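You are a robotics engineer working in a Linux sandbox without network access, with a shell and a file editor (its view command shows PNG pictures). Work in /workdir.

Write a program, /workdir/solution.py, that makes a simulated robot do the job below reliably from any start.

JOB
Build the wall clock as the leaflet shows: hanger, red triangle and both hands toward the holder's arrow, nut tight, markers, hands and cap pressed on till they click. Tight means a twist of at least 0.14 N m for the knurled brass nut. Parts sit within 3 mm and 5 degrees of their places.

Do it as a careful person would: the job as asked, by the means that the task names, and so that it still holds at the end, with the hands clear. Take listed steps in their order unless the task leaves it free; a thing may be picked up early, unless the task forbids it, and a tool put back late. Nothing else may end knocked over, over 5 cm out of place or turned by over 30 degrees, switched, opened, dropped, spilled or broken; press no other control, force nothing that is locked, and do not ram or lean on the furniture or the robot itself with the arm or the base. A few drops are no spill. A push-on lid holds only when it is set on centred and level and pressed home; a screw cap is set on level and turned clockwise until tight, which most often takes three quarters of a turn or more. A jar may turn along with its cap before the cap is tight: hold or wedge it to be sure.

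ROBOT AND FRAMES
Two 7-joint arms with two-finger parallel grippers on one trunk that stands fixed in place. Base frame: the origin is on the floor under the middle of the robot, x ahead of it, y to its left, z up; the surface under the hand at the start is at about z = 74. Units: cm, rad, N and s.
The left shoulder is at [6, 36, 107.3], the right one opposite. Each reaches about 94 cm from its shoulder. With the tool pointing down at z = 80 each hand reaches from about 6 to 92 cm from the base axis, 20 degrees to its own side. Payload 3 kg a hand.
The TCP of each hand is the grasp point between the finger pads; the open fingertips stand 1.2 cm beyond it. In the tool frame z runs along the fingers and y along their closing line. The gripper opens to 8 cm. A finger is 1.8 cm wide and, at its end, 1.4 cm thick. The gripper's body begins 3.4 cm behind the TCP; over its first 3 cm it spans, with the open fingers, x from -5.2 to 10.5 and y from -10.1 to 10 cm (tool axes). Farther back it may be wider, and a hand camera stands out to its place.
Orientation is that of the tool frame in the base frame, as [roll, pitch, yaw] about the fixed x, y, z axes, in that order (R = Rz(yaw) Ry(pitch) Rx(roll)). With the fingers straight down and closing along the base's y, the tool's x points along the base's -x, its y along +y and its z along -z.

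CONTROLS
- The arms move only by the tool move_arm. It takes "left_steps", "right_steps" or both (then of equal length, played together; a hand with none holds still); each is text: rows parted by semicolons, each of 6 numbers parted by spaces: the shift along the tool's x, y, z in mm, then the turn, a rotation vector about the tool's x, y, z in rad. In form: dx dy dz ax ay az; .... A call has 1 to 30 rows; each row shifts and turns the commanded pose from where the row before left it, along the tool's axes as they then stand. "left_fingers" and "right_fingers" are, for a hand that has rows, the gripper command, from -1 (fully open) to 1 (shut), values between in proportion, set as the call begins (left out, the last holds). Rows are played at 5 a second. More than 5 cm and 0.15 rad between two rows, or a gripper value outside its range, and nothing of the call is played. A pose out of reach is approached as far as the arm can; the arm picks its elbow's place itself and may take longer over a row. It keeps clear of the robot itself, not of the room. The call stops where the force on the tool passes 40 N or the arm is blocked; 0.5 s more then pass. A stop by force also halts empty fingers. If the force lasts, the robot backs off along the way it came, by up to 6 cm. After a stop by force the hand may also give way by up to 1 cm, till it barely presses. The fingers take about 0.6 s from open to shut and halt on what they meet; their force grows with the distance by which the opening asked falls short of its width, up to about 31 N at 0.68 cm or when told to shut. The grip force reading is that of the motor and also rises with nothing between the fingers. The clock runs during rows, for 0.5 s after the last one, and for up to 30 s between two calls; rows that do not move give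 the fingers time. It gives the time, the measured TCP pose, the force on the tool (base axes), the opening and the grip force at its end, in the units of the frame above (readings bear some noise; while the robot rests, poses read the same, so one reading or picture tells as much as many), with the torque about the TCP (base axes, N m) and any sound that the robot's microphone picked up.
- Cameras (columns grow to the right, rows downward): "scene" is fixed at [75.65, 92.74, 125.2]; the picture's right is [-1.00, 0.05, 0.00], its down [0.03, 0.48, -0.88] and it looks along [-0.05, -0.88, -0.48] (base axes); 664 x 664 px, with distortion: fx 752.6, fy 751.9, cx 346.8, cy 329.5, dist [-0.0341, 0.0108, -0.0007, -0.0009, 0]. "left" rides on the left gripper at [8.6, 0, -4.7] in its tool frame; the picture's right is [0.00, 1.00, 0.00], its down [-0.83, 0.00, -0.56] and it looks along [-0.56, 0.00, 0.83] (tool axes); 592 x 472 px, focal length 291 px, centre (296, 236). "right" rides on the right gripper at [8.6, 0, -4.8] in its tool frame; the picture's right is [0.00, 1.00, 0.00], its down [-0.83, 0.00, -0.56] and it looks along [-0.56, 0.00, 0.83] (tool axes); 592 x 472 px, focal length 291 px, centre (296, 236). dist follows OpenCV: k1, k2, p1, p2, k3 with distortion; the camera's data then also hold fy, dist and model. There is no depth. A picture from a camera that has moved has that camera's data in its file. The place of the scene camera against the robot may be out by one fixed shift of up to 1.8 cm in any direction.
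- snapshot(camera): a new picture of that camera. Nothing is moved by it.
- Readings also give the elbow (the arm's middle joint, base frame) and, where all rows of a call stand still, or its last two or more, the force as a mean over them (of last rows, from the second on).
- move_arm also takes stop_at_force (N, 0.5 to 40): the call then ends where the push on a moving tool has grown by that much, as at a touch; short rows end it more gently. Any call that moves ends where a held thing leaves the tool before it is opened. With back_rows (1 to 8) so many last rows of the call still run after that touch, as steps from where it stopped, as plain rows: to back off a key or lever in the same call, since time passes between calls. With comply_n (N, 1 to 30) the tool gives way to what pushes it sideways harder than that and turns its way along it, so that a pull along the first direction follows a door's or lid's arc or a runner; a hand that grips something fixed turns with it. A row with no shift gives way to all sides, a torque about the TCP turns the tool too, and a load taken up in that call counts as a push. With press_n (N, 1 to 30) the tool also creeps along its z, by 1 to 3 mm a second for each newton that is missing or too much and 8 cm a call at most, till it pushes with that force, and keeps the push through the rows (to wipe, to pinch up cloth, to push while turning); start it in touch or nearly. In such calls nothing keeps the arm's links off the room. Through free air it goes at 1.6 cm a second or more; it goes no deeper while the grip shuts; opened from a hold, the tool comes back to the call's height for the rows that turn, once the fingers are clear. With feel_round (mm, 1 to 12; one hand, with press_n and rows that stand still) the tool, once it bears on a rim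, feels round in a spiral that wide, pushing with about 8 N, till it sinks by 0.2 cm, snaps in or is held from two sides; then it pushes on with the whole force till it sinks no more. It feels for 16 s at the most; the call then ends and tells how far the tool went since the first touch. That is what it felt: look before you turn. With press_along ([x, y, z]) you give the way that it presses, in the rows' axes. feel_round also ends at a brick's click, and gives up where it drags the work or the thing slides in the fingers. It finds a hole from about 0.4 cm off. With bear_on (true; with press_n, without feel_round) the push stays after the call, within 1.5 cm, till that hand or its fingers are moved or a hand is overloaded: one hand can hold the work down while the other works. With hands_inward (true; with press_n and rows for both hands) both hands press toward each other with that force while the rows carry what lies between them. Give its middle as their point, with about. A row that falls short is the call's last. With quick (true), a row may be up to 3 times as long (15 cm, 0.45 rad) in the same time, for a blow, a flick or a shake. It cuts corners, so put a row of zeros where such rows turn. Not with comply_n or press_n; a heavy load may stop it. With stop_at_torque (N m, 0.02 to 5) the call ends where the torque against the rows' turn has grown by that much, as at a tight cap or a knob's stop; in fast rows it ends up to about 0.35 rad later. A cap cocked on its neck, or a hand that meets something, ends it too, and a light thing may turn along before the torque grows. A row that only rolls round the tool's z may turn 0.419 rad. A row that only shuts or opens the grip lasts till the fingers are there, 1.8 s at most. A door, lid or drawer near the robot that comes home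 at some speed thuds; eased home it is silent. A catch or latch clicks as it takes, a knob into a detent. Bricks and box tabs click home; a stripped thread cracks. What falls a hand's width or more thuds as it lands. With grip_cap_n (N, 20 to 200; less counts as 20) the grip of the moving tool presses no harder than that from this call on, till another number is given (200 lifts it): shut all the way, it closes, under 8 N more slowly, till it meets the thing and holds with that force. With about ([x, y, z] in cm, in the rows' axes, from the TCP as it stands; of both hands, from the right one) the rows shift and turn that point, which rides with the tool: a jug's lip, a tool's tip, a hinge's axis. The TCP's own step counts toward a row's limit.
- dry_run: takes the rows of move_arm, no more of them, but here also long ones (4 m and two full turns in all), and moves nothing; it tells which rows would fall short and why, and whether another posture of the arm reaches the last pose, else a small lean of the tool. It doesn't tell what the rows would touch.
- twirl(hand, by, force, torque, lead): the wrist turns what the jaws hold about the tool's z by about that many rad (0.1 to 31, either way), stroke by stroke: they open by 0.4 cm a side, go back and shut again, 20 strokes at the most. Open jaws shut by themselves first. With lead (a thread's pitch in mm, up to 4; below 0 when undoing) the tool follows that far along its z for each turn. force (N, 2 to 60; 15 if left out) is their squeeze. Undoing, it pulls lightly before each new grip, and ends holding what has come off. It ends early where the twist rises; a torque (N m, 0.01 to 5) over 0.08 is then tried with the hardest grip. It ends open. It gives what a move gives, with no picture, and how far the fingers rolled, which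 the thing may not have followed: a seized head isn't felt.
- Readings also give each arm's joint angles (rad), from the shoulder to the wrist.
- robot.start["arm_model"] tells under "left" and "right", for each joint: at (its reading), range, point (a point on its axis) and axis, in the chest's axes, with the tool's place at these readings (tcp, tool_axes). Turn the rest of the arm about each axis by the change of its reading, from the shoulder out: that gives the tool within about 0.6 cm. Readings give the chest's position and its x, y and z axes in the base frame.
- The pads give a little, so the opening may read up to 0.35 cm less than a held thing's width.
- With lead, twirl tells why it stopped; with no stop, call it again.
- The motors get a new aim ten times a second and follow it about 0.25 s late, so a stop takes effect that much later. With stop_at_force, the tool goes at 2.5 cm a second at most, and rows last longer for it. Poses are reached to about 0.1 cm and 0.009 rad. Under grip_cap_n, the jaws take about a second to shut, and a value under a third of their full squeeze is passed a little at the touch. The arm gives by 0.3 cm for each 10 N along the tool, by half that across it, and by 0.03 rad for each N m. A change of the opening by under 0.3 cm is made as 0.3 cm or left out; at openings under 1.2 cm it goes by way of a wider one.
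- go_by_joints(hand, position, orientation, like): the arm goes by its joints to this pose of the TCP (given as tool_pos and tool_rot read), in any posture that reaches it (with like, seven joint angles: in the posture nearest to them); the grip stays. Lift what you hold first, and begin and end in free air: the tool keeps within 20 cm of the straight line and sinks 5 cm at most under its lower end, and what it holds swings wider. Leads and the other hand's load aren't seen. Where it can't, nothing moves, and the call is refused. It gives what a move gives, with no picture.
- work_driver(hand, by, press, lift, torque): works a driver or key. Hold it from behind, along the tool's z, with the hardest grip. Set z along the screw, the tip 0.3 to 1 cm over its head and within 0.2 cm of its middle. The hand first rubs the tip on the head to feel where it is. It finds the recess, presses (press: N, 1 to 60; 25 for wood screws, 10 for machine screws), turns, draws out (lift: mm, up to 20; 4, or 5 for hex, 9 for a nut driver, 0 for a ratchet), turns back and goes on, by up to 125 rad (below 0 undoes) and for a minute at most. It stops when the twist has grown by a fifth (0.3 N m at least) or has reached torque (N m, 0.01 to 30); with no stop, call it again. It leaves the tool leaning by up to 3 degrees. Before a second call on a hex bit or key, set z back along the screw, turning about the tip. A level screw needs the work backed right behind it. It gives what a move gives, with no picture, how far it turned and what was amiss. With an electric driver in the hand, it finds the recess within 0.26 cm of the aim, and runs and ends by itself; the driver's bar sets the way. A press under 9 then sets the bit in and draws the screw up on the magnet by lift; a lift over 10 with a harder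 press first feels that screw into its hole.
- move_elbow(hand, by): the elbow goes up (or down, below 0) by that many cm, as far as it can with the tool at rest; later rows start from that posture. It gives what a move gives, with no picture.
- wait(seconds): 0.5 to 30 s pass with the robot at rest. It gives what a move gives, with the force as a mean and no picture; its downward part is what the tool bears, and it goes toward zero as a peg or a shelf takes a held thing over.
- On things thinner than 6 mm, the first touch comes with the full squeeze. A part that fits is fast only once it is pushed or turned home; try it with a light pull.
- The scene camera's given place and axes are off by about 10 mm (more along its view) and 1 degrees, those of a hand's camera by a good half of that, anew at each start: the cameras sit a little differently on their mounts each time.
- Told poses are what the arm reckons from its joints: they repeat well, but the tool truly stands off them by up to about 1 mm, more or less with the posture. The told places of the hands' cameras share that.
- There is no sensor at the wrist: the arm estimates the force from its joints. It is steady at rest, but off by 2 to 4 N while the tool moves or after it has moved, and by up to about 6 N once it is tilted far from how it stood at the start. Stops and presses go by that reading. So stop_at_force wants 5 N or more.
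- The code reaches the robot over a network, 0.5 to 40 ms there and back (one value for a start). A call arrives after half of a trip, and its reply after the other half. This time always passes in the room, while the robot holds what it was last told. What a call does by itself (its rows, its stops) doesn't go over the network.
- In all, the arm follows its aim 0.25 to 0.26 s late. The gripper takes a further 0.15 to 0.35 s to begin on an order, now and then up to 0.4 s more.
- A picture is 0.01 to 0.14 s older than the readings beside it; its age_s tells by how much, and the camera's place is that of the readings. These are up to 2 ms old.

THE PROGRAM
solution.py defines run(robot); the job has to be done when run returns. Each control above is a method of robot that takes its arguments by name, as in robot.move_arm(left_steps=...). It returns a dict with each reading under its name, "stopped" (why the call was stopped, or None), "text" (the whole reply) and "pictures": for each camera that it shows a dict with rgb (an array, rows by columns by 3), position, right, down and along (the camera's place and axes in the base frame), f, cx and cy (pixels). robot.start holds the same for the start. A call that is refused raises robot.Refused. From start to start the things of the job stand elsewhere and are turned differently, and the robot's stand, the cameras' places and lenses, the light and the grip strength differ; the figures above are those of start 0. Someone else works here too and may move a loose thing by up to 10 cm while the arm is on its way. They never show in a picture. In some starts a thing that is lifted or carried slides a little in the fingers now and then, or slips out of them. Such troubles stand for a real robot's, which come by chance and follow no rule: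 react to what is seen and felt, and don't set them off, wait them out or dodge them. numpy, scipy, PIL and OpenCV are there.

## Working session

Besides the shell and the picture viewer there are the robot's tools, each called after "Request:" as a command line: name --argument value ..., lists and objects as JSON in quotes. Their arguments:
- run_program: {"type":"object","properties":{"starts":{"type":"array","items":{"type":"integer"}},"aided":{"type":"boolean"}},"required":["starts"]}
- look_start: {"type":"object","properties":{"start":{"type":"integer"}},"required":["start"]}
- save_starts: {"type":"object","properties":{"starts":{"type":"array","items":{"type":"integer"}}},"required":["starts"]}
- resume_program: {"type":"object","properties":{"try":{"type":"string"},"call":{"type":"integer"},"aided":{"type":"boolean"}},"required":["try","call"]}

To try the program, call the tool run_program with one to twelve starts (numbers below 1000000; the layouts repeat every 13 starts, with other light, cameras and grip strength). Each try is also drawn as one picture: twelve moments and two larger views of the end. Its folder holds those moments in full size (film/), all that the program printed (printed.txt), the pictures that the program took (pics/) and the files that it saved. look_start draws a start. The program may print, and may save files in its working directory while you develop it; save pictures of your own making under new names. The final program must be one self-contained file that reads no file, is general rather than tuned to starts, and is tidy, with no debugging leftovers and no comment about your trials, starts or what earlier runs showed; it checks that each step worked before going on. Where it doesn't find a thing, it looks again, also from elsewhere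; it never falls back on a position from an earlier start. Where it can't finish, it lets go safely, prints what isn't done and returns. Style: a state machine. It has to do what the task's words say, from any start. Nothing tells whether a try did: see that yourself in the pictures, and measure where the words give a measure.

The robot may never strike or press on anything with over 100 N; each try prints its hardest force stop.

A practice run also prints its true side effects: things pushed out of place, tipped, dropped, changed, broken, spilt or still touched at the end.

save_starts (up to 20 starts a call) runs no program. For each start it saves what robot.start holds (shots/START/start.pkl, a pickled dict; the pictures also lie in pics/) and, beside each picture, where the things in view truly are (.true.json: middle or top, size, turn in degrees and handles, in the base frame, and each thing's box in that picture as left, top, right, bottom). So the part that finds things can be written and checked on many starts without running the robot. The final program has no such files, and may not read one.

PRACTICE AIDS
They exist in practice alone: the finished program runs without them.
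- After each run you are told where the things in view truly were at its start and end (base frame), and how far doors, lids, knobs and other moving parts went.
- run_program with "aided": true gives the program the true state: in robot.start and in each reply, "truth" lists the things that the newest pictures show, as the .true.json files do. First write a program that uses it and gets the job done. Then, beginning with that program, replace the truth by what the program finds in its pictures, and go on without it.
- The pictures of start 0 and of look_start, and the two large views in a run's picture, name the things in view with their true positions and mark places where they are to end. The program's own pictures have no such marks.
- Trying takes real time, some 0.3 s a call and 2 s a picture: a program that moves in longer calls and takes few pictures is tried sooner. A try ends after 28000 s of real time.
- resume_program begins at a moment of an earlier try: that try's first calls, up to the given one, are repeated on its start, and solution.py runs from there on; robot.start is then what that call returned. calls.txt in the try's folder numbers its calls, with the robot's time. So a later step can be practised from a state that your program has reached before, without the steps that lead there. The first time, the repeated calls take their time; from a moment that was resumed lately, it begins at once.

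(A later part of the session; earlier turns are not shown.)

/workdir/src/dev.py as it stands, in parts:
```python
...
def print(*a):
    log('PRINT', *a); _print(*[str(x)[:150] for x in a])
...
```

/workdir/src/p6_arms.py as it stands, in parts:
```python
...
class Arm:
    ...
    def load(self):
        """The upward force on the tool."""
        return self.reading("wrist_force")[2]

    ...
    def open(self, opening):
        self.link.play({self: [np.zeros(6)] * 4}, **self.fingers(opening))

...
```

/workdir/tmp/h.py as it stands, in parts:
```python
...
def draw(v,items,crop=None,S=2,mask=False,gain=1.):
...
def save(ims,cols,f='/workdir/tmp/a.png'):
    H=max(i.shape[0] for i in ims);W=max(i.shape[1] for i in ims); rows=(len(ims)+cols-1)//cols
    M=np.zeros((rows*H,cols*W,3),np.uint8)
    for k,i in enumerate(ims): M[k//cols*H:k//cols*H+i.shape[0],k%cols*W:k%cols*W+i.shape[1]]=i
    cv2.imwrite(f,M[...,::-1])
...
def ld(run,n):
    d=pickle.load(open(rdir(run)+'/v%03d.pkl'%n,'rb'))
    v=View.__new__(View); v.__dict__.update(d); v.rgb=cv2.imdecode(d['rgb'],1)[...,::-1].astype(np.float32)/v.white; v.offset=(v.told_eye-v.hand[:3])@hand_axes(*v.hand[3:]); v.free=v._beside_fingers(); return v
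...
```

```bash
cd /workdir && sed -n 1,300p src/p8*.py
```

```text
# -------------------------------------------------------------------------- the state machine

class State(Enum):
    """Each state is the method of Job with that name; it returns the state that follows."""
    CALIBRATE = "calibrate"
    PICK_MOVEMENT = "pick_movement"
    SEAT_MOVEMENT = "seat_movement"
    CHECK_MOVEMENT = "check_movement"
    LIFT_DIAL = "lift_dial"
    SEAT_DIAL = "seat_dial"
    CHECK_DIAL = "check_dial"
    TURN_DIAL = "turn_dial"
    PICK_PART = "pick_part"
    SET_PART = "set_part"
    CHECK_PART = "check_part"
    PRESS_MARKERS = "press_markers"
    RUN_DOWN_NUT = "run_down_nut"
    TIGHTEN_NUT = "tighten_nut"
    INSPECT = "inspect"
    NEXT_STEP = "next_step"
    DONE = "done"


@dataclass
class Step:
    """A step of the leaflet, and the state that takes it up, also after trouble."""
    name: str
    state: State
    part: Part = None
    hole: int = None
    troubles: int = 0


def leaflet():
    def put(part, hole=None):
        hour = "" if hole is None else f" at {12 - hole} o'clock"
        return Step(part.name + hour, State.PICK_PART, part, hole)

    return [Step("finding the holder", State.CALIBRATE), Step("movement", State.PICK_MOVEMENT), put(SPACER),
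            Step("dial", State.LIFT_DIAL), put(WASHER), put(NUT), Step("running the nut down", State.RUN_DOWN_NUT),
            Step("aligning the dial", State.CHECK_DIAL), Step("tightening the nut", State.TIGHTEN_NUT),
            *(put(GOLD, hole) for hole in (0, 3, 6, 9)), Step("pressing the gold markers", State.PRESS_MARKERS),
            *(put(WHITE, hole) for hole in (1, 2, 4, 11, 5, 7, 8, 10)),
            Step("pressing the white markers", State.PRESS_MARKERS),
            put(HOUR), put(MINUTE), put(CAP), Step("last inspection", State.INSPECT)]


class Job:
    def __init__(self, robot):
        self.link = Link(robot)
        self.left, self.right = Arm(self.link, "left"), Arm(self.link, "right")
        self.steps = leaflet()
        self.hold = None            # what a hand holds
        self.movement = None        # its pose, once it is in the pocket
        self.dial = None            # its latest pose
        self.dial_on = False
        self.shaft = {}             # the movement's pose as each arm reckons it
        self.line = self.lean = None  # of the hands that cradle the dial
        self.stock = {}             # by name, the poses of the parts that wait to be picked
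        self.filled, self.loose = set(), []
        self.nut_turned = 0.0

    @property
    def step(self):
        return self.steps[0]

    def run(self, state=State.CALIBRATE):
        while state is not State.DONE:
            try:
                state = getattr(self, state.value)()
            except (Trouble, self.link.robot.Refused) as trouble:
                state = self.recover(trouble)
        for arm in (self.left, self.right):
            arm.park()
        print("not done: " + ", ".join(step.name for step in self.steps) if self.steps else "the clock is built")

    def next_step(self):
        self.steps.pop(0)
        return self.step.state if self.steps else State.DONE

    def recover(self, trouble):
        print(f"{self.step.name}: {trouble}")
        self.step.troubles += 1
        if self.step.troubles > 2 or self.step.name == "dial":
            return State.DONE
        if self.hold is not None and self.hold.firm:
            self.hold.arm.rise(1.5)
            return State.SET_PART if self.step.part else State.SEAT_MOVEMENT
        self.hold = None
        for arm in (self.left, self.right):
            if arm.pose[2] < arm.table + 10:
                arm.open(3.5)
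                arm.rise(6)
        return self.step.state

    # ------------------------------------------------------------------------------- looking

    def use(self, arm):
        """Clears the way for an arm."""
        (self.right if arm is self.left else self.left).park()
        return arm

    def overviews(self, arm):
        """Views from high above the table, each from another place."""
        for x, y in OVERVIEWS[arm.side]:
            self.use(arm).travel(arm.viewpoint((x, y, arm.table), 44, 0), opening=8, rest=2)
            yield arm.look()

    def search(self, arm, name, finder, top):
        """Looks for a thing with a top of that height till finder(view, near, radius) sees it."""
        for view in self.overviews(arm):
            found = finder(view, np.r_[view.eye[:2] + (8, 0), arm.table + top], 30)
            if found is not None:
                return found
        raise Trouble(f"the {name} is not in sight")

    def survey(self, part):
        """The poses of all parts of a kind that lie on their tray."""
        def finder(view, near, radius):
            tray = find_board(view, part.tray.face, near, radius)
            if tray is None:
                return None
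            found = []
            for way in (tray, tray + [0, 0, 0, 0, 0, np.pi]):
                poses = [find_part(view, part, place, 0.5) for place in on(way, part.slots)]
                found.append([p if part.blade else level(p, way[5]) for p in poses if p is not None])
            return max(found, key=len) or None

        return self.search(self.right, part.name, finder, part.tray.top)

    def sight_work(self, arm, view):
        """Measures the dial on its seat or, before it is on, the movement in its pocket."""
        shape, pose = (dial_shape(self.filled), self.dial) if self.dial_on else (MOVEMENT, self.movement)
        pose = level(np.r_[pose[:2], arm.table + (DIAL_SEAT if self.dial_on else HOLDER_TOP + POCKET[2])], pose[5])
        spread = (0.3, 0.3, 0.1, 0.003, 0.003, 0.05) if self.dial_on else (0.3, 0.3, 0.01, 0, 0, 0.05)
        pose, support = fit([view], shape, pose, spread, ROUGH)
        if support < 0.45:
            raise Trouble(f"the {'dial' if self.dial_on else 'movement'} is not on its seat")
        if self.dial_on:
            self.dial = pose
        else:
            self.movement = self.shaft[arm.side] = pose
        return pose

    def seat(self, arm):
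        """Where the part of this step is to end."""
        step = self.step
        if not self.dial_on:
            return level(np.r_[self.movement[:2], arm.table + step.part.seat])
        place = on(self.dial, np.zeros(3) if step.hole is None else HOLES[step.hole])
        return level(place + (step.part.seat - DIAL_SEAT) * UP, arm.holder[5] + wrap(self.dial[5] - arm.holder[5]) / 2)

    def calibrate(self):
        """Finds the holder with each arm, and from it how the arm's camera sits."""
        for arm in (self.left, self.right):
            def finder(view, near, radius):
                arm.white = view.white
                return find_holder(view, near, radius)

            holder = self.search(arm, "holder", finder, HOLDER_TOP)
            mount = np.r_[0, 0, holder[2] - arm.table - HOLDER_TOP, 0, 0, 0]
            holder[2] = arm.table + HOLDER_TOP
            views = []
            for k, (azimuth, distance, *attitude) in enumerate(CALIBRATION_VIEWS[arm.side]):
                arm.go(arm.viewpoint(holder, distance, arm.outward(holder) + azimuth, *attitude),
                       opening=(8, 5.5, 3, 1.5)[k % 4], rest=4)
                views.append(arm.look())
            mount, holder, support = calibrate(views, holder, mount)
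            if support < 0.7:
                raise Trouble(f"the {arm.side} camera could not be calibrated")
            arm.mount, arm.holder, arm.table = mount, level(holder, holder[5]), holder[2] - HOLDER_TOP
        return State.NEXT_STEP

    # -------------------------------------------------------------------------- the movement

    def pocket(self, arm):
        return level(on(arm.holder, POCKET), arm.holder[5])

    def pick_movement(self):
        arm = self.use(self.left)
        self.dial = self.search(arm, "dial", find_dial, DIAL_STAND)
        pose = self.search(arm, "movement", find_movement, 0)
        arm.go(arm.viewpoint(np.r_[pose[:2] - 2 * heading(arm.outward(pose))[:2], arm.table], 23, arm.outward(pose)))
        view = arm.look()
        pose = find_movement(view, np.r_[pose[:2], arm.table], 12)
        pose = None if pose is None else face_hanger([view], pose)
        if pose is None:
            raise Trouble("the movement or its hanger is not in sight")
        pose[2] = arm.table
        grasp, views = movement_grasp(arm, pose, self.pocket(arm), self.dial), []
        for height in (9, 4):
            arm.go(moved(grasp, up=height), opening=3.5, rest=2)
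            views.append(arm.look())
            found, support = fit(views, MOVEMENT_FREE, snap(views[-1], MOVEMENT_FREE, pose, 0.6),
                                 (0.3, 0.3, 0.02, 0, 0, 0.05))
            if support < 0.5:
                raise Trouble("the movement is no longer where it was")
            pose, grasp = found, moved(grasp, found[:3] - pose[:3])
        if arm.lower(grasp, 10, 0.5):
            raise Trouble("something is in the way to the shaft")
        arm.grip()
        self.hold = Hold(arm, pose, 0.79)
        arm.rise(3)
        if not self.hold.firm:
            raise Trouble("the movement is not in the fingers")
        return State.SEAT_MOVEMENT

    def seat_movement(self):
        arm, hold = self.left, self.hold
        seat = self.pocket(arm)
        arm.travel(hold.hand_for(seat[:3] + 4 * UP, seat[5]), above=12.5, step=3, rest=2)
        view = arm.look()
        if not (hold.firm and hold.look(view, MOVEMENT_FREE)):
            raise Trouble("the movement has slipped")
        holder, _ = fit([view], HOLDER, arm.holder, (0.1, 0.1, 0.1, 0, 0, 0))
        seat = moved(seat, holder[:3] - arm.holder[:3])
        arm.go(hold.hand_for(seat[:3] + 1.2 * UP, seat[5]), step=1, rest=2)
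        idle = arm.load
        if arm.lower(hold.hand_for(seat[:3] - 0.15 * UP, seat[5])) and hold.pose[2] > seat[2] + 0.35:
            arm.feel(0.3, 9)
        arm.ease(idle)
        arm.open(3)
        self.hold, self.movement = None, seat
        arm.rise(5)
        return State.CHECK_MOVEMENT

    def check_movement(self):
        arm = self.left
        seat = self.pocket(arm)
        views = []
        for lean in (0.2, 0.6):
            arm.go(arm.viewpoint(seat, 20, arm.outward(seat), lean), opening=8, rest=2)
            views.append(arm.look())
        pose, support = fit(views, MOVEMENT, seat, (0.3, 0.3, 0.3, 0.05, 0.05, 0.1), ROUGH)
        if support < 0.5 or gap(pose, seat) > 0.3 or pose[2] > seat[2] + 0.3 or tilt_of(pose) > 0.06:
            raise Trouble("the movement is not down in its pocket")
        self.movement = self.shaft["left"] = pose
        return State.NEXT_STEP

    # ------------------------------------------------------------------------------ the dial

    def cradles(self, dial, slack=0.0, up=0.0, seesaw=0.0, swing=0.0):
        leans = {self.left: LEFT_CRADLE_LEAN, self.right: self.lean}
        return {arm: moved(cradle(arm, dial, self.line + swing, lean, slack), up=up + arm.sign * seesaw)
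                for arm, lean in leans.items()}

    def carry(self, *stations, step=1.0, **options):
        """Leads both hands through pairs of poses."""
        paths = {arm: [station[arm] for station in stations] for arm in (self.left, self.right)}
        stopped = self.link.follow(paths, step=step, swing=0.06 * max(step, 1), rest=2, **options)
        if stopped:
            raise Trouble(f"the hands were stopped: {stopped}")

    def sweep(self, start, end, line):
        """Carries the dial from one place to another, turning the hands' line."""
        count = int(max(np.linalg.norm((end - start)[:3]), 10 * abs(line - self.line))) + 2
        self.carry(*(self.cradles(start + (end - start) * share, swing=(line - self.line) * share)
                     for share in np.arange(1, count + 1) / count), step=1.2)
        self.line = line

    def approach_rim(self, arm, dial, slack):
        lean = LEFT_CRADLE_LEAN if arm is self.left else self.lean
        pose = cradle(arm, dial, self.line, lean, slack)
        arm.travel(moved(pose, up=5), above=16, opening=CRADLE_OPENING[arm.side])
        arm.go(pose, step=1.5)

    def dial_in_cradle(self, expected):
        """The dial's pose as each arm sees it."""
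        poses = {}
        for arm in (self.left, self.right):
            view, shape = arm.look(), dial_shape(bare=True)
            start = snap(view, shape, expected, 1.2)
            pose, support = fit([view], shape, start, (0.5, 0.5, 0.5, 0.08, 0.08, 0.08), (14, 9) + ROUGH)
            if support < 0.45 or tilt_of(pose) > 0.15:
                raise Trouble("the dial does not lie level on the fingers")
            poses[arm] = pose
        return poses

    def lift_dial(self):
        left, right = self.use(self.left), self.right
        dial = self.search(left, "dial", find_dial, DIAL_STAND)
        left.go(left.viewpoint(dial - [3, 0, 0, 0, 0, 0], 24, 1.57))
        dial = find_dial(left.look(), dial, 12)
        if dial is None:
            raise Trouble("the dial is no longer in sight")
        push, self.line, self.lean = dial_grasp(left, right, dial, self.dial_turn(dial))
        toward = -heading(right.outward(dial))
        if push:
            start = hand_pose(dial[:3] - 11.5 * toward, bearing(toward) % TURN)
            left.travel(moved(start, up=5), above=16, opening=4)
            left.go(start, step=1.5)
            dial = moved(dial, push * toward)
            self.approach_rim(right, dial, 0.2)
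            left.go(moved(start, (push + 1.33) * toward), step=0.25)
            left.go(moved(start, push * toward), step=1)
            self.approach_rim(left, dial, 1.5)
        else:
            for arm in (left, right):
                self.approach_rim(arm, dial, 1.5)
        dial = level(np.mean(list(self.dial_in_cradle(dial).values()), 0), dial[5])
```

```bash
cd /workdir && sed -n 301,600p src/p8*.py; cat src/dev.py; cat tmp/h.py tmp/ed.py
```

```text
        self.carry(self.cradles(dial, up=-0.3), step=0.4)
        self.carry(self.cradles(dial, up=3), step=0.5)
        self.dial = moved(dial, up=3)
        if min(pose[2] for pose in self.dial_in_cradle(self.dial).values()) < dial[2] + 2:
            raise Trouble("the dial did not come up")
        return State.SEAT_DIAL

    def seat_dial(self):
        """Threads the dial onto the shaft, looking at it before each of the shaft's steps."""
        arms = (self.left, self.right)
        line = np.clip(self.line + self.dial_turn(self.dial), *SEATED_LINES)
        aim = level(np.r_[self.movement[:2], self.dial[2]], self.dial[5] + line - self.line)
        self.sweep(self.dial, aim, line)
        seen, seesaw = aim, 0.0
        for underside in (SHAFT_TIP + 0.8, SHAFT_TIP + 0.3, SHAFT_SLEEVE + 0.3, SHAFT_BRASS + 0.3, SHAFT_BRASS - 0.8):
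            poses = self.dial_in_cradle(seen)
            seen = np.mean(list(poses.values()), 0)
            off = np.mean([on(poses[arm], -DIAL_THICK * UP) - self.shaft[arm.side][:3] for arm in arms], 0)
            shift = underside * UP - off
            seesaw += 0.6 * DIAL_RADIUS * thing_axes(seen)[:, 2] @ heading(self.line)
            line = np.clip(self.line + self.dial_turn(seen), *SEATED_LINES)
            aim, seen, self.line = moved(aim, shift), level(seen[:3] + shift, seen[5] + line - self.line), line
            self.carry(self.cradles(aim, seesaw=seesaw), step=0.3, stop_at_force=14)
        if np.mean([pose[2] for pose in self.dial_in_cradle(seen).values()]) > seen[2] + 0.4:
            raise Trouble("the dial has caught on the shaft")
        self.dial, self.dial_on = level(np.r_[aim[:2], self.left.table + DIAL_SEAT], seen[5]), True
        self.set_down_dial()
        self.carry(self.cradles(self.dial, 1.2, up=9), step=2)
        return State.CHECK_DIAL

    def set_down_dial(self):
        self.carry(*(self.cradles(self.dial, slack, up=0.1) for slack in (0, 1.2)), step=0.3, stop_at_force=14)

    def dial_turn(self, dial):
        """The turn that the dial still needs.  The nut will take up the pocket's play clockwise."""
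        return wrap(self.left.holder[5] - POCKET_PLAY * 0.6 - dial[5])

    def check_dial(self):
        arm = self.use(self.left)
        arm.travel(arm.viewpoint(self.dial, 20, arm.pose[3], 0.2), above=14, rest=2)
        dial, support = fit([arm.look()], dial_shape(), self.dial, (0.5, 0.5, 0.5, 0.05, 0.05, 0.2), (12,) + ROUGH)
        if support < 0.45 or dial[2] > arm.table + DIAL_SEAT + 0.3 or gap(dial, self.movement) > 0.4:
            raise Trouble("the dial is not down on the shaft")
        self.dial = level(np.r_[dial[:2], arm.table + DIAL_SEAT], dial[5])
        return State.NEXT_STEP if abs(self.dial_turn(dial)) < 0.025 else State.TURN_DIAL

    def turn_dial(self):
        """Turns the dial on the shaft, stroke by stroke, till its triangle points at the arrow."""
        self.line, self.lean = SEATED_LINES.mean(), RIGHT_CRADLE_LEANS[0]
        for arm in (self.left, self.right):
            self.approach_rim(arm, moved(self.dial, up=0.1), 1.2)
        for _ in range(22):
            self.dial = level(self.dial, np.mean([pose[5] for pose in self.dial_in_cradle(self.dial).values()]))
            turn = np.clip(self.dial_turn(self.dial), -np.ptp(SEATED_LINES), np.ptp(SEATED_LINES))
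            if abs(turn) < 0.014:
                self.carry(self.cradles(self.dial, 1.2, up=9), step=2)
                return State.CHECK_DIAL
            self.line = SEATED_LINES.mean() - turn / 2
            self.carry(self.cradles(self.dial, 1.2, up=0.1))
            self.carry(*(self.cradles(self.dial, 0.1, up) for up in (0.0, 0.5)), step=0.3, stop_at_force=14)
            self.line += turn
            self.carry(self.cradles(self.dial, 0.1, up=0.5), step=0.3, stop_at_force=14)
            self.set_down_dial()
            self.dial[5] += turn
        raise Trouble("the dial does not turn")

    # ------------------------------------------------------------------------ the small parts

    def choose_grasp(self, part, poses):
        """Which arm takes which of some like parts, and how."""
        choices = []
        for arm in (self.right, self.left):
            for pose in poses:
                if part.blade:
                    azimuth = pose[5] + np.pi / 4
                elif part.slots[0][2]:
                    azimuth = arm.outward(pose) + wrap(pose[5] + np.pi / 2 - arm.outward(pose), np.pi)
                else:
                    azimuth = arm.outward(pose)
                grasp = part_grasp(arm, part, pose, azimuth, self.seat(arm))
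                if grasp is not None:
                    cost = grasp[4] + 0.1 * (arm is self.left) + 0.001 * arm.sign * gap(pose, self.left.shoulder)
                    choices.append((cost, arm, pose, grasp))
        if not choices:
            raise Trouble(f"the {part.name} is out of reach")
        return min(choices, key=lambda choice: choice[0])[1:]

    def pick_part(self):
        part = self.step.part
        poses = self.stock.pop(part.name, None) or self.survey(part)
        arm, chosen, grasp = self.choose_grasp(part, poses)
        self.use(arm).travel(moved(grasp, up=5), opening=2 * part.radius + 1.3, rest=2)
        view = arm.look()
        pose = find_part(view, part, np.r_[chosen[:2], chosen[2] - self.right.table + arm.table], 1.0)
        if pose is None or gap(pose, chosen) > 0.7:
            raise Trouble(f"the {part.name} is no longer where it was")
        grasp = moved(grasp, pose[:3] - chosen[:3])
        arm.go(moved(grasp, up=1.8), step=1.5, rest=2)
        found, support = fit([view, arm.look()], part.shape, pose, (0.2, 0.2, 0.03, 0, 0, 0.1 * bool(part.blade)))
        if support < 0.4:
            raise Trouble(f"the {part.name} is no longer where it was")
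        if arm.lower(moved(grasp, found[:3] - pose[:3]), 10, 0.4):
            raise Trouble(f"something is in the way to the {part.name}")
        arm.grip(SOFT_GRIP if part is SPACER else FULL_GRIP)
        self.hold = Hold(arm, found, 2 * part.radius)
        arm.rise(2.5)
        if not self.hold.firm:
            raise Trouble(f"the {part.name} is not in the fingers")
        self.stock[part.name] = [other for other in poses if other is not chosen]
        return State.SET_PART

    def aim(self, height, aside=(0, 0)):
        """The hand's pose that holds the part at a height above its seat."""
        seat = self.seat(self.hold.arm)
        return self.hold.hand_for(seat[:3] + [*aside, height], seat[5] if self.step.part.blade else None)

    def take_aim(self, height, aside=(0, 0)):
        """Measures the held part and its seat in one picture, and lines them up."""
        part, arm = self.step.part, self.hold.arm
        view = arm.look()
        if not (self.hold.firm and self.hold.look(view, part.shape)):
            raise Trouble(f"the {part.name} has slipped")
        self.sight_work(arm, view)
        arm.go(self.aim(height, aside), step=0.8, rest=2)

    def above_seat(self):
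        return self.hold.pose[2] - self.seat(self.hold.arm)[2]

    def set_part(self):
        part, hold = self.step.part, self.hold
        arm, marker = hold.arm, self.step.hole is not None
        entry = PIN if marker else HOLDER_TOP + POCKET[2] + SHAFT_TIP - part.seat
        arm.travel(self.aim(entry + 2), above=11.5, step=3.5, rest=2)
        for height in (entry + 0.5, entry + 0.25):
            self.take_aim(height)
        idle, self.link.sounds = arm.load, ""
        goal, enough = DEPTHS[part.name]
        for k, aside in enumerate(PECKS):
            if k:
                arm.rise(0.4)
                self.take_aim(self.above_seat() - 0.1, aside)
            if not arm.lower(self.aim(goal, aside)) or self.above_seat() < enough:
                break
        else:
            raise Trouble(f"the {part.name} does not go on")
        if part in (HOUR, MINUTE, CAP):
            self.press(arm, idle, 26)
        arm.ease(idle)
        arm.open(2 * part.radius + 0.9)
        self.hold, self.placer = None, arm
        arm.rise(entry + 2.5)
        return State.CHECK_PART

    def press(self, arm, idle, limit):
        """Bears down harder and harder till something clicks."""
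        for down in [0.4] + [0.16] * 10:
            if self.link.clicked() or arm.load - idle > limit or arm.nudge(down):
                break
        return self.link.clicked()

    def check_part(self):
        step, arm = self.step, self.placer
        view = arm.look()
        self.sight_work(arm, view)
        seat = self.seat(arm)
        pose, support = fit([view], step.part.shape, moved(seat, up=0.4 * (step.part is NUT)),
                            (0.02, 0.02, 0.5, 0.05, 0.05, 0.1), ROUGH)
        self.last_check = (support, pose - seat)
        if step.hole is not None:
            self.filled.add(step.hole)
            if not self.link.clicked():
                self.loose.append(step.hole)
        return State.NEXT_STEP

    def press_markers(self):
        arm = self.use(self.left)
        arm.travel(arm.viewpoint(self.dial, 20, arm.outward(self.dial), 0.35), opening=0, rest=2, grip_cap_n=FULL_GRIP)
        self.sight_work(arm, arm.look())
        while self.loose:
            top = on(self.dial, HOLES[self.loose[0]]) + (GOLD.seat - DIAL_SEAT + GOLD.height) * UP
            pose = hand_pose(top + tip_depth(0) * UP, arm.outward(top))
            arm.travel(moved(pose, up=1.0), above=10.5)
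            idle, self.link.sounds = arm.load, ""
            arm.lower(moved(pose, up=-0.1), 8)
            clicked = self.press(arm, idle, 28)
            arm.rise(1.5)
            if not clicked:
                print("a marker did not click")
            self.loose.pop(0)
        return State.NEXT_STEP

    # -------------------------------------------------------------------------------- the nut

    def reach_for_nut(self):
        """Brings the left hand over the nut; returns its pose round it, wound fully back."""
        arm = self.use(self.left)
        azimuth = arm.outward(self.dial) + 4.8
        arm.travel(hand_pose(self.dial[:3] + 6.5 * UP, azimuth), above=13, opening=3.2, rest=2)
        self.sight_work(arm, arm.look())
        return hand_pose(self.dial[:3] + (0.4 + tip_depth(0)) * UP, azimuth)

    def take_nut(self, grasp, force):
        arm = self.left
        arm.twist(arm.pose[3] - grasp[3], 0.41)
        if arm.lower(grasp, 12, 0.6):
            raise Trouble("something is in the way to the nut")
        arm.grip(force)
        if not 1.7 < arm.opening < 2.4:
            raise Trouble("the nut is not between the fingers")

    def run_down_nut(self):
        """Spins the nut down the thread till about a turn is left."""
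        arm, grasp = self.left, self.reach_for_nut()
        while self.nut_turned < FREE_THREAD:
            self.take_nut(grasp, SOFT_GRIP)
            arm.twist(NUT_STROKE, 0.3)
            arm.open(3.2)
            self.nut_turned += NUT_STROKE
            self.peek()
        arm.rise(5)
        return State.NEXT_STEP

    def peek(self):
        self.sight_work(self.left, self.left.look())

    def tighten_nut(self):
        arm, grasp = self.left, self.reach_for_nut()
        for _ in range(8):
            self.take_nut(grasp, SOFT_GRIP)
            arm.twist(NUT_STROKE - 0.6, 0.2, stop_at_torque=0.2)
            tight = self.wrench(arm)
            arm.open(3.2)
            self.peek()
            if tight:
                arm.rise(5)
                return State.NEXT_STEP
        raise Trouble("the nut does not come tight")

    def wrench(self, arm):
        """Turns the nut on with the full grip; it is tight once it resists and pries the jaws apart."""
        arm.grip()
        openings, twists = [arm.opening], []
        for _ in range(9):
            arm.twist(0.12, 0.12)
            openings.append(arm.opening)
            twists.append(arm.reading("wrist_torque")[2])
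            if openings[-1] > min(openings) + 0.05 and max(twists) > 0.2:
                return True
        return False

    def inspect(self):
        return State.NEXT_STEP


DEPTHS = {SPACER.name: (0.35, 1.0), WASHER.name: (0.42, 0.55), NUT.name: (0.3, 0.56), GOLD.name: (0.1, 0.4),
          WHITE.name: (0.1, 0.4), HOUR.name: (0.0, 0.45), MINUTE.name: (0.0, 0.9), CAP.name: (0.0, 0.3)}


def run(robot):
    Job(robot).run()


# ============================================================ development harness
import pickle, base64, traceback, sys
np.set_printoptions(precision=2, suppress=True, linewidth=200)
_LOG = open('log.txt', 'w')
_N = {'calls': 0, 'pics': 0, 'truth': None}
_print = print
_SEEN = {}
VERBOSE = False
def log(*a):
    _LOG.write(' '.join(str(x) for x in a) + '\n'); _LOG.flush()
def print(*a):
    log('PRINT', *a); _print(*[str(x)[:150] for x in a])
def _deg(p): return np.r_[p[:3], np.degrees(p[3:])]
class _Robot:
    def __init__(s, r): s.r = r; s.start = r.start; s.Refused = r.Refused; s.last = r.start
    def move_arm(s, **k):
        r = s.r.move_arm(**k); _N['calls'] += 1; s.last = r
        o = {a: (np.round(b, 2) if not isinstance(b, str) else b) for a, b in k.items() if not a.endswith('steps') and a != 'press_along'}
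        for h in ('left', 'right'):
            if h + '_steps' in k:
                log('   #%d' % _N['calls'], h[0], k[h + '_steps'].count(';') + 1, np.array(r[h + '_tool_pos']), 'F', np.array(r[h + '_wrist_force']), 'tz', r[h + '_wrist_torque'][2], 'op', r[h + '_opening'], r[h + '_grasp_force'],
                    *['%s=%s' % (a.replace('_fingers', ''), b) for a, b in o.items()], *(['STOP ' + r['stopped'][:130]] if r['stopped'] else []), *(['HEARD ' + str(r['heard'])] if r.get('heard') else []),
                    *[str(v) for a, v in r.items() if 'first touch' in a], *([np.array(r[h + '_joint angles']), np.degrees(Rotation.from_euler('xyz', r[h + '_tool_rot']).as_euler('zyx'))] if VERBOSE else []), *['SHORT ' + l[:110] for l in r['text'].split('\n') if 'short' in l][:1])
        return r
    def snapshot(s, **k):
        r = s.r.snapshot(**k); _N['calls'] += 1; _N['truth'] = r.get('truth'); return r
    def __getattr__(s, n):
        def f(**k):
            r = getattr(s.r, n)(**k); _N['calls'] += 1; log('   #%d' % _N['calls'], n, r['text'][:100] if n == 'dry_run' else r['stopped']); return r
        return f
_follow = Link.follow
def follow(self, paths, *a, **k):
    r = _follow(self, paths, *a, **k)
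    if len(paths) == 1 and k.get('step', 9) < 0.9:
        for arm, ps in paths.items(): log('      err', _deg(arm.pose - ps[-1]))
    return r
Link.follow = follow
_look = Arm.look
def look(self):
    v = _look(self); _N['pics'] += 1; v.n = _N['pics']
    d = dict(v.__dict__); d['rgb'] = np.round(v.rgb * v.white).astype(np.uint8); d['truth'] = _N['truth']; d.pop('free')
    ok, d['rgb'] = cv2.imencode('.png', d['rgb'][..., ::-1])
    pickle.dump(d, open('v%03d.pkl' % v.n, 'wb'))
    log('   LOOK v%03d' % v.n, self.side, _deg(v.hand))
    for t in _N['truth'] or []:
        L = _SEEN.setdefault(t['name'], [])
        if not any(np.linalg.norm(np.subtract(c, t['centre'])) < 0.6 for c in L):
            if v.n > 23 or L and 'marker' not in t['name']: log('   MOVED', t['name'], t['centre'], t['yaw'], t['tilt'])
            L.append(t['centre'])
    return v
Arm.look = look
_fit = fit
_FITS = []
def fit(views, shape, pose, spread, *a, **k):
    p, s = _fit(views, shape, pose, spread, *a, **k)
    who = sys._getframe(1).f_code.co_name
    _FITS.append(([v.n for v in views], who, shape.__dict__, p))
    t = ''
    if _N['truth']:
        T = min(_N['truth'], key=lambda t: gap(t['centre'], p))
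        if gap(T['centre'], p) < 1.5: t = 'T %s %s %s %s' % (T['name'].split()[-1], T['centre'], T['yaw'], T['tilt'])
    if who != 'find_part' or views[0].eye[2] < 105:
        log('   FIT', who, [v.n for v in views], _deg(p), 'd', _deg(p - pose), '%.2f' % s, t)
    return p, s
_cal = calibrate
def calibrate(*a):
    m, h, s = _cal(*a); log('   CAL', _deg(m), _deg(h), '%.2f' % s); return m, h, s
def _wrap(name):
    f = getattr(Job, name)
    def g(self):
        log('STATE', name, self.step.name, 'call', _N['calls'], 't', self.link.reply['t'])
        r, rep = self.link.robot, self.link.reply
        self.link.robot = None; self.link.reply = {k: v for k, v in rep.items() if k not in ('pictures', 'truth', 'arm_model')}
        import io
        class P(pickle.Pickler):
            def persistent_id(s, o):
                if isinstance(o, Part): return ('part', o.name)
                if isinstance(o, State): return ('state', o.name)
                if isinstance(o, type) and o.__name__ in ('Job', 'Arm', 'Link', 'Hold', 'Step'): return ('cls', o.__name__)
        b = io.BytesIO()
        try:
            P(b).dump((name, dict(_N, truth=None), self)); open('state%04d.pkl' % _N['calls'], 'wb').write(b.getvalue())
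        except Exception as e: log('nopickle', e)
        self.link.robot, self.link.reply = r, rep
        if STOP and STOP in name + ' ' + self.step.name: return State.DONE
        return f(self)
    setattr(Job, name, g)
for _s in State:
    if _s.value not in ('done', 'next_step'): _wrap(_s.value)
def run(robot):
    import io
    r = _Robot(robot)
    try:
        if RESUME:
            class U(pickle.Unpickler):
                def persistent_load(s, i):
                    if i[0] == 'part': return [p for p in globals().values() if isinstance(p, Part) and p.name == i[1]][0]
                    return State[i[1]] if i[0] == 'state' else globals()[i[1]]
            name, n, job = U(io.BytesIO(base64.b64decode(RESUME))).load()
            _N.update(n); fresh = Job(r)
            for k, v in fresh.__dict__.items(): job.__dict__.setdefault(k, v)
            job.link.robot = r; job.run(State(name))
        else: Job(r).run()
    except Exception:
        log(traceback.format_exc()); _print(traceback.format_exc()[-600:])
    pickle.dump(_FITS, open('fits.pkl', 'wb'))
import glob,pickle,sys,time,types
import numpy as np, cv2
np.set_printoptions(precision=3,suppress=True,linewidth=170)
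NF=globals().get('NF',9)
SRC=''.join(open(f).read() for f in sorted(glob.glob('/workdir/src/p*.py'))[:NF])
exec(compile(SRC,'clock','exec'))
def old(f,white=None,mount=np.zeros(6)):
    d=pickle.load(open(f,'rb')); h=d['cam']; L=d['last']
    if white is None: white=table_colour(d['pic']['rgb'])
    v=View(d['pic'],None,L[h+'_opening'],white,mount); v.truth={t['name']:t for t in d.get('truth',[])}; v.white=white; v.d=d
    return v
def draw(v,items,crop=None,S=2,mask=False,gain=1.):
    im=np.clip(v.rgb*130*gain,0,255)
    if mask: im=im*(0.6+.4*v.free[...,None])+[0,60,0]*(1-v.free[...,None])
    im=cv2.resize(im.astype(np.uint8),None,fx=S,fy=S,interpolation=cv2.INTER_CUBIC)
    for sh,p in items:
        _,px,_=visible_outline(v,sh,p)
        for q in px: cv2.circle(im,tuple(np.round(((q+.5)*S-.5)*4).astype(int)),4,(0,255,0),-1,cv2.LINE_AA,2)
    if crop is not None:
        c=(v.project(crop[0][:3])*S).astype(int); r=int(crop[1]*S); im=cv2.copyMakeBorder(im,2000,2000,2000,2000,0)[2000+c[1]-r:2000+c[1]+r,2000+c[0]-r:2000+c[0]+r]
    return im
def save(ims,cols,f='/workdir/tmp/a.png'):
    H=max(i.shape[0] for i in ims);W=max(i.shape[1] for i in ims); rows=(len(ims)+cols-1)//cols
    M=np.zeros((rows*H,cols*W,3),np.uint8)
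    for k,i in enumerate(ims): M[k//cols*H:k//cols*H+i.shape[0],k%cols*W:k%cols*W+i.shape[1]]=i
    cv2.imwrite(f,M[...,::-1])
def rdir(run):
    a=str(run).split('.'); return sorted(glob.glob('/workdir/runs/%03d_%s'%(int(a[0]),'start'+a[1] if a[1:] else '*')))[0]
def ld(run,n):
    d=pickle.load(open(rdir(run)+'/v%03d.pkl'%n,'rb'))
    v=View.__new__(View); v.__dict__.update(d); v.rgb=cv2.imdecode(d['rgb'],1)[...,::-1].astype(np.float32)/v.white; v.offset=(v.told_eye-v.hand[:3])@hand_axes(*v.hand[3:]); v.free=v._beside_fingers(); return v
def fits(run):
    out=[]
    for ns,who,sd,p in pickle.load(open(rdir(run)+'/fits.pkl','rb')):
        s=Shape(); s.__dict__.update(sd); out.append((ns,who,s,p))
    return out
def deg(p): return np.r_[p[:3],np.degrees(p[3:])]
def pfit(views,make,par,pose,spread,pspread,reach=(3,2,1.5,1.5),frozen=False):
    """fit shape parameters as well"""
    par=np.array(par,float); pose=np.array(pose,float); sp=np.r_[spread,pspread]; lo=sp>0; x0=np.r_[pose,par]; x=x0.copy()
    for r in reach:
        S=[]; sh=make(*x[6:])
        for v in views:
            axes=thing_axes(x[:6]); eye=(v.eye-x[:3])@axes
            pts,tan=sh.outline(eye); px,n=v.across(on(x[:6],pts),tan@axes.T); ok=v.sees(px)
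            e,f=v.edges(px,n,r,sh.tint); S.append((v,eye,ok&f,e,n,len(pts)))
        def res(c):
            x[lo]=x0[lo]+c*sp[lo]; sh=make(*x[6:]); o=[]
            for v,eye,ok,e,n,L in S:
                pts,_=sh.outline(eye)
                o.append(((v.project(on(x[:6],pts))-e)*n).sum(1)[ok] if len(pts)==L else np.zeros(ok.sum()))
            return np.r_[softened(np.concatenate(o),0.7),c]
        R=least_squares(res,(x-x0)[lo]/sp[lo]); m=res(R.x)
    return x[:6],x[6:],np.sqrt((m**2).mean()),len(m)
def sub(f,a,b,n=1):
    import glob
    f=glob.glob('/workdir/src/'+f+'*.py')[0]
    s=open(f).read(); assert a in s,(f,a); open(f,'w').write(s.replace(a,b) if n==0 else s.replace(a,b,n))
def between(f,a,b,new):
    import glob
    f=glob.glob('/workdir/src/'+f+'*.py')[0]
    s=open(f).read(); i=s.index(a); j=s.index(b,i+1) if b else len(s); open(f,'w').write(s[:i]+new+s[j:])
```

View /workdir/start0/pics/000_scene.png

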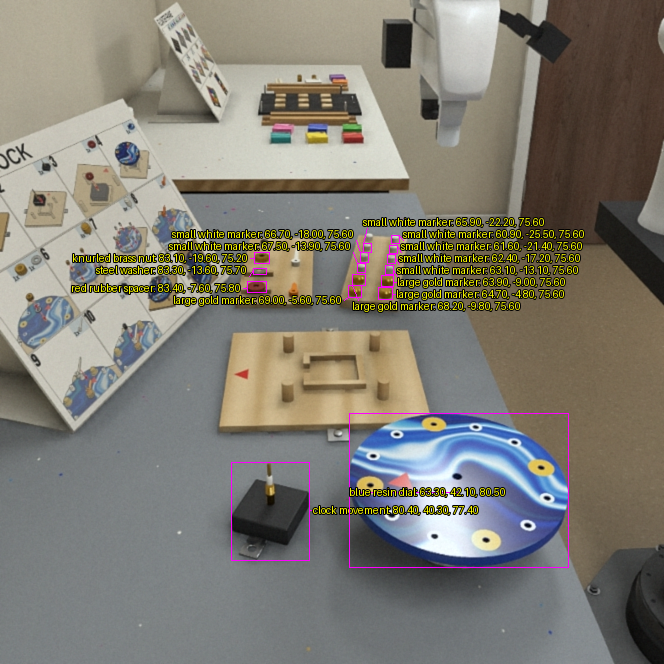

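```bash
cd /workdir && ls runs/027_start17 | grep -v '^v\|^state' ; grep -c . runs/027_start17/log.txt; grep STATE runs/027_start17/log.txt | awk '{printf "%s:%s ", $2, $NF}' ; echo; ls shots | head -30; python - <<'E'
import json,glob
for s in range(13):
    T={}
    for f in glob.glob(f'/workdir/shots/{s}/pics/*.true.json'):
        d=json.load(open(f))
        for t in (d if isinstance(d,list) else d.get('things',d.get('truth',[]))): T[t['name']]=t
    print(s,[(n.split()[-1],t['centre'][:2],t['yaw']) for n,t in T.items() if any(k in n for k in('board','block','stand','movement','dial','leaflet'))])
E
```

```text
calls.txt
film
film.png
fits.pkl
log.txt
pics
printed.txt
solution.py
1112
calibrate:0.0 pick_movement:64.2 seat_movement:90.7 check_movement:102.7 pick_part:107.0 set_part:125.8 check_part:143.9 lift_dial:143.9 seat_dial:172.1 check_dial:192.9 pick_part:198.6 set_part:214.4 check_part:229.4 pick_part:229.4 set_part:243.2 check_part:258.6 run_down_nut:258.6 check_dial:358.5 tighten_nut:360.0 pick_part:462.1 set_part:487.6 check_part:502.8 pick_part:502.8 set_part:512.8 check_part:524.2 pick_part:524.2 set_part:537.7 check_part:552.6 pick_part:552.6 set_part:562.0 check_part:572.4 press_markers:572.4 pick_part:619.3 set_part:639.8 check_part:651.2 pick_part:651.2 set_part:661.6 check_part:677.6 pick_part:677.6 set_part:690.5 check_part:702.9 pick_part:702.9 set_part:713.6 check_part:725.6 pick_part:725.6 set_part:735.7 check_part:747.5 pick_part:747.5 set_part:757.9 check_part:770.2 pick_part:770.2 set_part:780.4 check_part:792.1 pick_part:792.1 set_part:801.6 check_part:812.5 press_markers:812.5 pick_part:889.4 set_part:905.6 check_part:928.7 pick_part:928.7 set_part:941.5 check_part:977.1 pick_part:977.1 set_part:990.2 check_part:1006.1 inspect:1006.1 
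0
1
10
11
12
2
3
4
5
6
7
8
9
0 [('movement', [80.4, 40.3], -22.0), ('dial', [63.3, 42.1], -84.0)]
1 [('movement', [87.0, 35.8], -45.0), ('dial', [64.6, 37.0], -92.0)]
2 [('movement', [86.8, 37.9], -18.0), ('dial', [66.9, 44.7], -129.0)]
3 [('movement', [81.7, 41.7], -7.0), ('dial', [61.0, 40.0], -135.0)]
4 [('movement', [84.4, 42.8], -38.0), ('dial', [64.9, 35.5], -94.0)]
5 [('movement', [86.9, 34.6], -16.0), ('dial', [64.2, 39.2], -129.0)]
6 [('movement', [88.9, 35.9], -14.0), ('dial', [62.0, 43.3], -105.0)]
7 [('movement', [85.5, 40.0], -2.0), ('dial', [68.3, 45.7], -63.0)]
8 [('movement', [86.3, 35.2], -55.0), ('dial', [66.0, 41.6], -99.0)]
9 [('movement', [83.4, 43.1], 16.0), ('dial', [59.2, 44.7], -100.0)]
10 [('movement', [85.4, 35.6], -4.0), ('dial', [66.5, 47.3], -125.0)]
11 [('movement', [87.1, 37.5], -15.0), ('dial', [65.7, 46.4], -111.0)]
12 [('movement', [82.8, 40.5], -19.0), ('dial', [64.5, 40.4], -70.0)]
```

```bash
cd /workdir && cat tmp/sv.py tmp/x3.py; grep -n "LOOK" runs/027_start17/log.txt | sed -n '1,45p' | cut -c1-90; grep DROP runs/029_start17/log.txt | cut -c1-200
```

```text
# sv.py run cols S r views...   (r=0: whole picture; else crop of r px about the last fit); suffix n = no overlay
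exec(open('/workdir/tmp/h.py').read())
run,cols,S,r=sys.argv[1],int(sys.argv[2]),float(sys.argv[3]),int(sys.argv[4])
try: F=fits(run)
except Exception: F=[]
ims=[]
for a in sys.argv[5:]:
    n=int(a.rstrip('n')); v=ld(run,n)
    it=[(s,p) for ns,who,s,p in F if n in ns]
    small=min(it[::-1],key=lambda i:np.abs(i[0].points).max()) if it else None
    ims.append(draw(v,[] if a.endswith('n') else it,crop=(small[1],r) if r and it else None,S=S))
save(ims,cols)

def scatter(self):
    rng=np.random.default_rng(len(self.steps))
    for part,x,y,g in DROPS:
        self.steps.insert(0,Step(part.name,State.PICK_PART,part,(0 if part is GOLD else 1) if 'marker' in part.name else None))
        try:
            self.pick_part()
        except Trouble as e:
            log('FAILED',e); continue
        arm=self.hold.arm; now=arm.pose
        z=arm.table+max(g+3.2,5.5); to=np.r_[x,y,z,now[3:]]
        d=(to-now)[:2]; d=np.r_[d/np.linalg.norm(d),0]
        try:
            arm.travel(moved(to,-2.5*d),above=10,step=3)
            arm.go(moved(to,2*d),step=1.5,opening=2*part.radius+1.0,rest=4)
        except Trouble as e: log('TR',e)
        self.hold=None
        arm.travel(arm.viewpoint(np.array([x,y,arm.table+g]),24,arm.outward(to),0.6),opening=8,rest=4)
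        v=arm.look(); key=part.name
        T=[t for t in _N['truth'] if all(w in t['name'] for w in key.split()) and not any(gap(t['centre'],o)<0.5 for o in OLD) and (t['tilt']>5 or 'marker' not in key)]
        if not T: log('DROP',key,(x,y,g),'v',v.n,'unlisted'); c=np.array([x,y,arm.table+g+.5])
        else:
            t=min(T,key=lambda t:gap(t['centre'],to)); c=np.array(t['centre']); OLD.append(c)
            log('DROP',key,(x,y,g),'v',v.n,t['centre'],t['yaw'],t['tilt'],'rolled %.1f'%gap(c,to))
        try:
            for az,lean in ((0,0.6),(0.9*arm.sign,0.1)):
                p=arm.viewpoint(c,15,arm.outward(c)+az,lean)
                arm.go(moved(p,up=max(0,arm.table+9.5-p[2])),rest=3); arm.look()
        except Trouble as e: log('TR',e)
    return State.DONE
OLD=[]
_pp=Job.pick_part
def first(self):
    Job.pick_part=_pp
    return scatter(self)
Job.pick_part=first
4:   LOOK v001 left [ 59.46  34.07 109.22   0.    34.72   0.09]
7:   LOOK v002 left [ 71.43  12.3   88.21 -33.8   19.71  16.76]
9:   LOOK v003 left [ 72.01  16.06  89.47 -17.42  45.89   0.21]
11:   LOOK v004 left [ 72.49  15.75  86.71 -16.5   22.98  -0.09]
13:   LOOK v005 left [ 79.61  13.73  93.97 -17.19   5.79   0.09]
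15:   LOOK v006 left [74.2  15.   88.89 29.22 17.42 -0.09]
17:   LOOK v007 left [73.66 12.2  88.46 74.71 28.48  0.09]
19:   LOOK v008 left [ 72.59  19.78  91.02  74.83   5.67 -11.32]
21:   LOOK v009 left [ 74.65  21.02  89.66 120.66   0.17  11.49]
23:   LOOK v010 left [ 68.42  17.07  87.3  162.83 -11.69   0.21]
25:   LOOK v011 left [ 67.68  17.32  93.31 163.18   0.11  -0.21]
29:   LOOK v012 right [ 61.45  -9.96 109.28  -0.29  34.32   0.32]
32:   LOOK v013 right [ 70.26  15.69  87.98  54.09  25.61 -17.39]
34:   LOOK v014 right [72.75 13.68 89.39 36.9  45.89 -0.02]
36:   LOOK v015 right [73.17 14.   86.83 36.27 22.86  0.21]
38:   LOOK v016 right [74.37 14.94 94.57 36.9  22.92 -0.09]
40:   LOOK v017 right [72.81 12.89 88.52 -9.28 22.98 11.44]
42:   LOOK v018 right [ 73.3    9.33  90.66 -55.     5.67  17.17]
44:   LOOK v019 right [  69.84    6.86   89.74 -100.84  -11.29   11.61]
46:   LOOK v020 right [  66.43    8.92   88.03 -143.3   -20.23   -0.32]
48:   LOOK v021 right [  66.26    8.97   91.41 -143.12  -11.29    0.09]
53:   LOOK v022 left [ 59.53  34.12 109.31   0.29  34.61  -0.03]
56:   LOOK v023 left [ 59.45  33.99 109.2    0.11  34.32  -0.49]
59:   LOOK v024 left [77.18 41.39 88.28  4.3  34.49  0.32]
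62:   LOOK v025 left [83.72 41.64 87.42 89.9   0.11  0.21]
65:   LOOK v026 left [83.61 41.76 82.45 89.78 -0.23 -0.09]
73:   LOOK v027 left [73.12 14.96 83.27 38.62  0.4  -0.09]
84:   LOOK v028 left [ 73.25  14.89  87.06 -17.07  11.29   0.15]
87:   LOOK v029 left [ 68.69  16.3   86.1  -17.42  34.61  -0.21]
92:   LOOK v030 right [ 61.42  -9.98 108.98   0.11  34.49  -0.49]
95:   LOOK v031 right [79.76 -9.59 81.55 10.37 19.71  0.21]
98:   LOOK v032 right [80.06 -9.53 78.49 10.49 20.   -0.21]
106:   LOOK v033 right [73.16 14.9  84.53 36.9  20.17  0.09]
112:   LOOK v034 right [73.01 15.1  83.05 37.3  20.51 -0.09]
124:   LOOK v035 right [73.08 14.92 85.54 37.3  20.51 -0.09]
131:   LOOK v036 left [ 59.5   34.   109.22   0.17  34.21   0.09]
134:   LOOK v037 left [61.9  30.83 96.28 89.9  34.09  0.03]
140:   LOOK v038 left [ 69.75  45.24  79.32 244.09  31.28  -0.03]
142:   LOOK v039 right [60.   25.3  79.16 64.23 40.16  0.03]
148:   LOOK v040 left [ 69.02  44.14  82.28 244.09  31.68  -0.02]
151:   LOOK v041 right [60.59 26.64 82.09 64.   40.11  0.09]
156:   LOOK v042 left [ 76.8   23.66  82.23 247.18  31.57   0.02]
159:   LOOK v043 right [69.35  5.83 82.36 67.09 39.88 -0.21]
163:   LOOK v044 left [ 76.71  23.98  81.84 247.01  31.57   0.09]
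166:   LOOK v045 right [69.13  6.19 81.17 66.86 39.82 -0.03]
DROP gold marker (66, 2, 0) v 84 unlisted
DROP gold marker (70, 11, 4.3) v 89 [69.4, 9.5, 79.1] -87.0 41 rolled 1.6
DROP gold marker (58, 12, 0) v 94 unlisted
DROP gold marker (64, 6, 0.9) v 99 [65.2, 8.5, 75.8] 41.0 180 rolled 2.8
DROP white marker (74, 0, 0) v 105 [73.2, -2.1, 74.7] -148.0 90 rolled 2.2
DROP white marker (76, 11, 4.3) v 110 unlisted
DROP white marker (72, -8, 0) v 115 [66.8, -10.1, 74.9] -52.0 180 rolled 5.6
DROP white marker (70, 19, 4.3) v 120 unlisted
DROP white marker (82, 6, 0.9) v 125 [82.2, 4.6, 75.6] -87.0 90 rolled 1.4
DROP white marker (63, -16, 1.4) v 130 unlisted
DROP white marker (77, 18, 4.3) v 135 [79.1, 17.0, 79.2] -69.0 180 rolled 2.3
DROP white marker (56, -2, 0) v 140 unlisted
DROP hour hand (80, 0, 0) v 146 unlisted
DROP minute hand (72, -20, 0) v 150 unlisted
```

```bash
cd /workdir && sed -i '1a NF=5' tmp/sv.py && python - <<'E'
NF=5
exec(open('/workdir/tmp/h.py').read())
ims=[draw(ld('27.17',n),[],S=1) for n in (1,12,30,31)]
save(ims,2)
E
```

```text
(no output)
```

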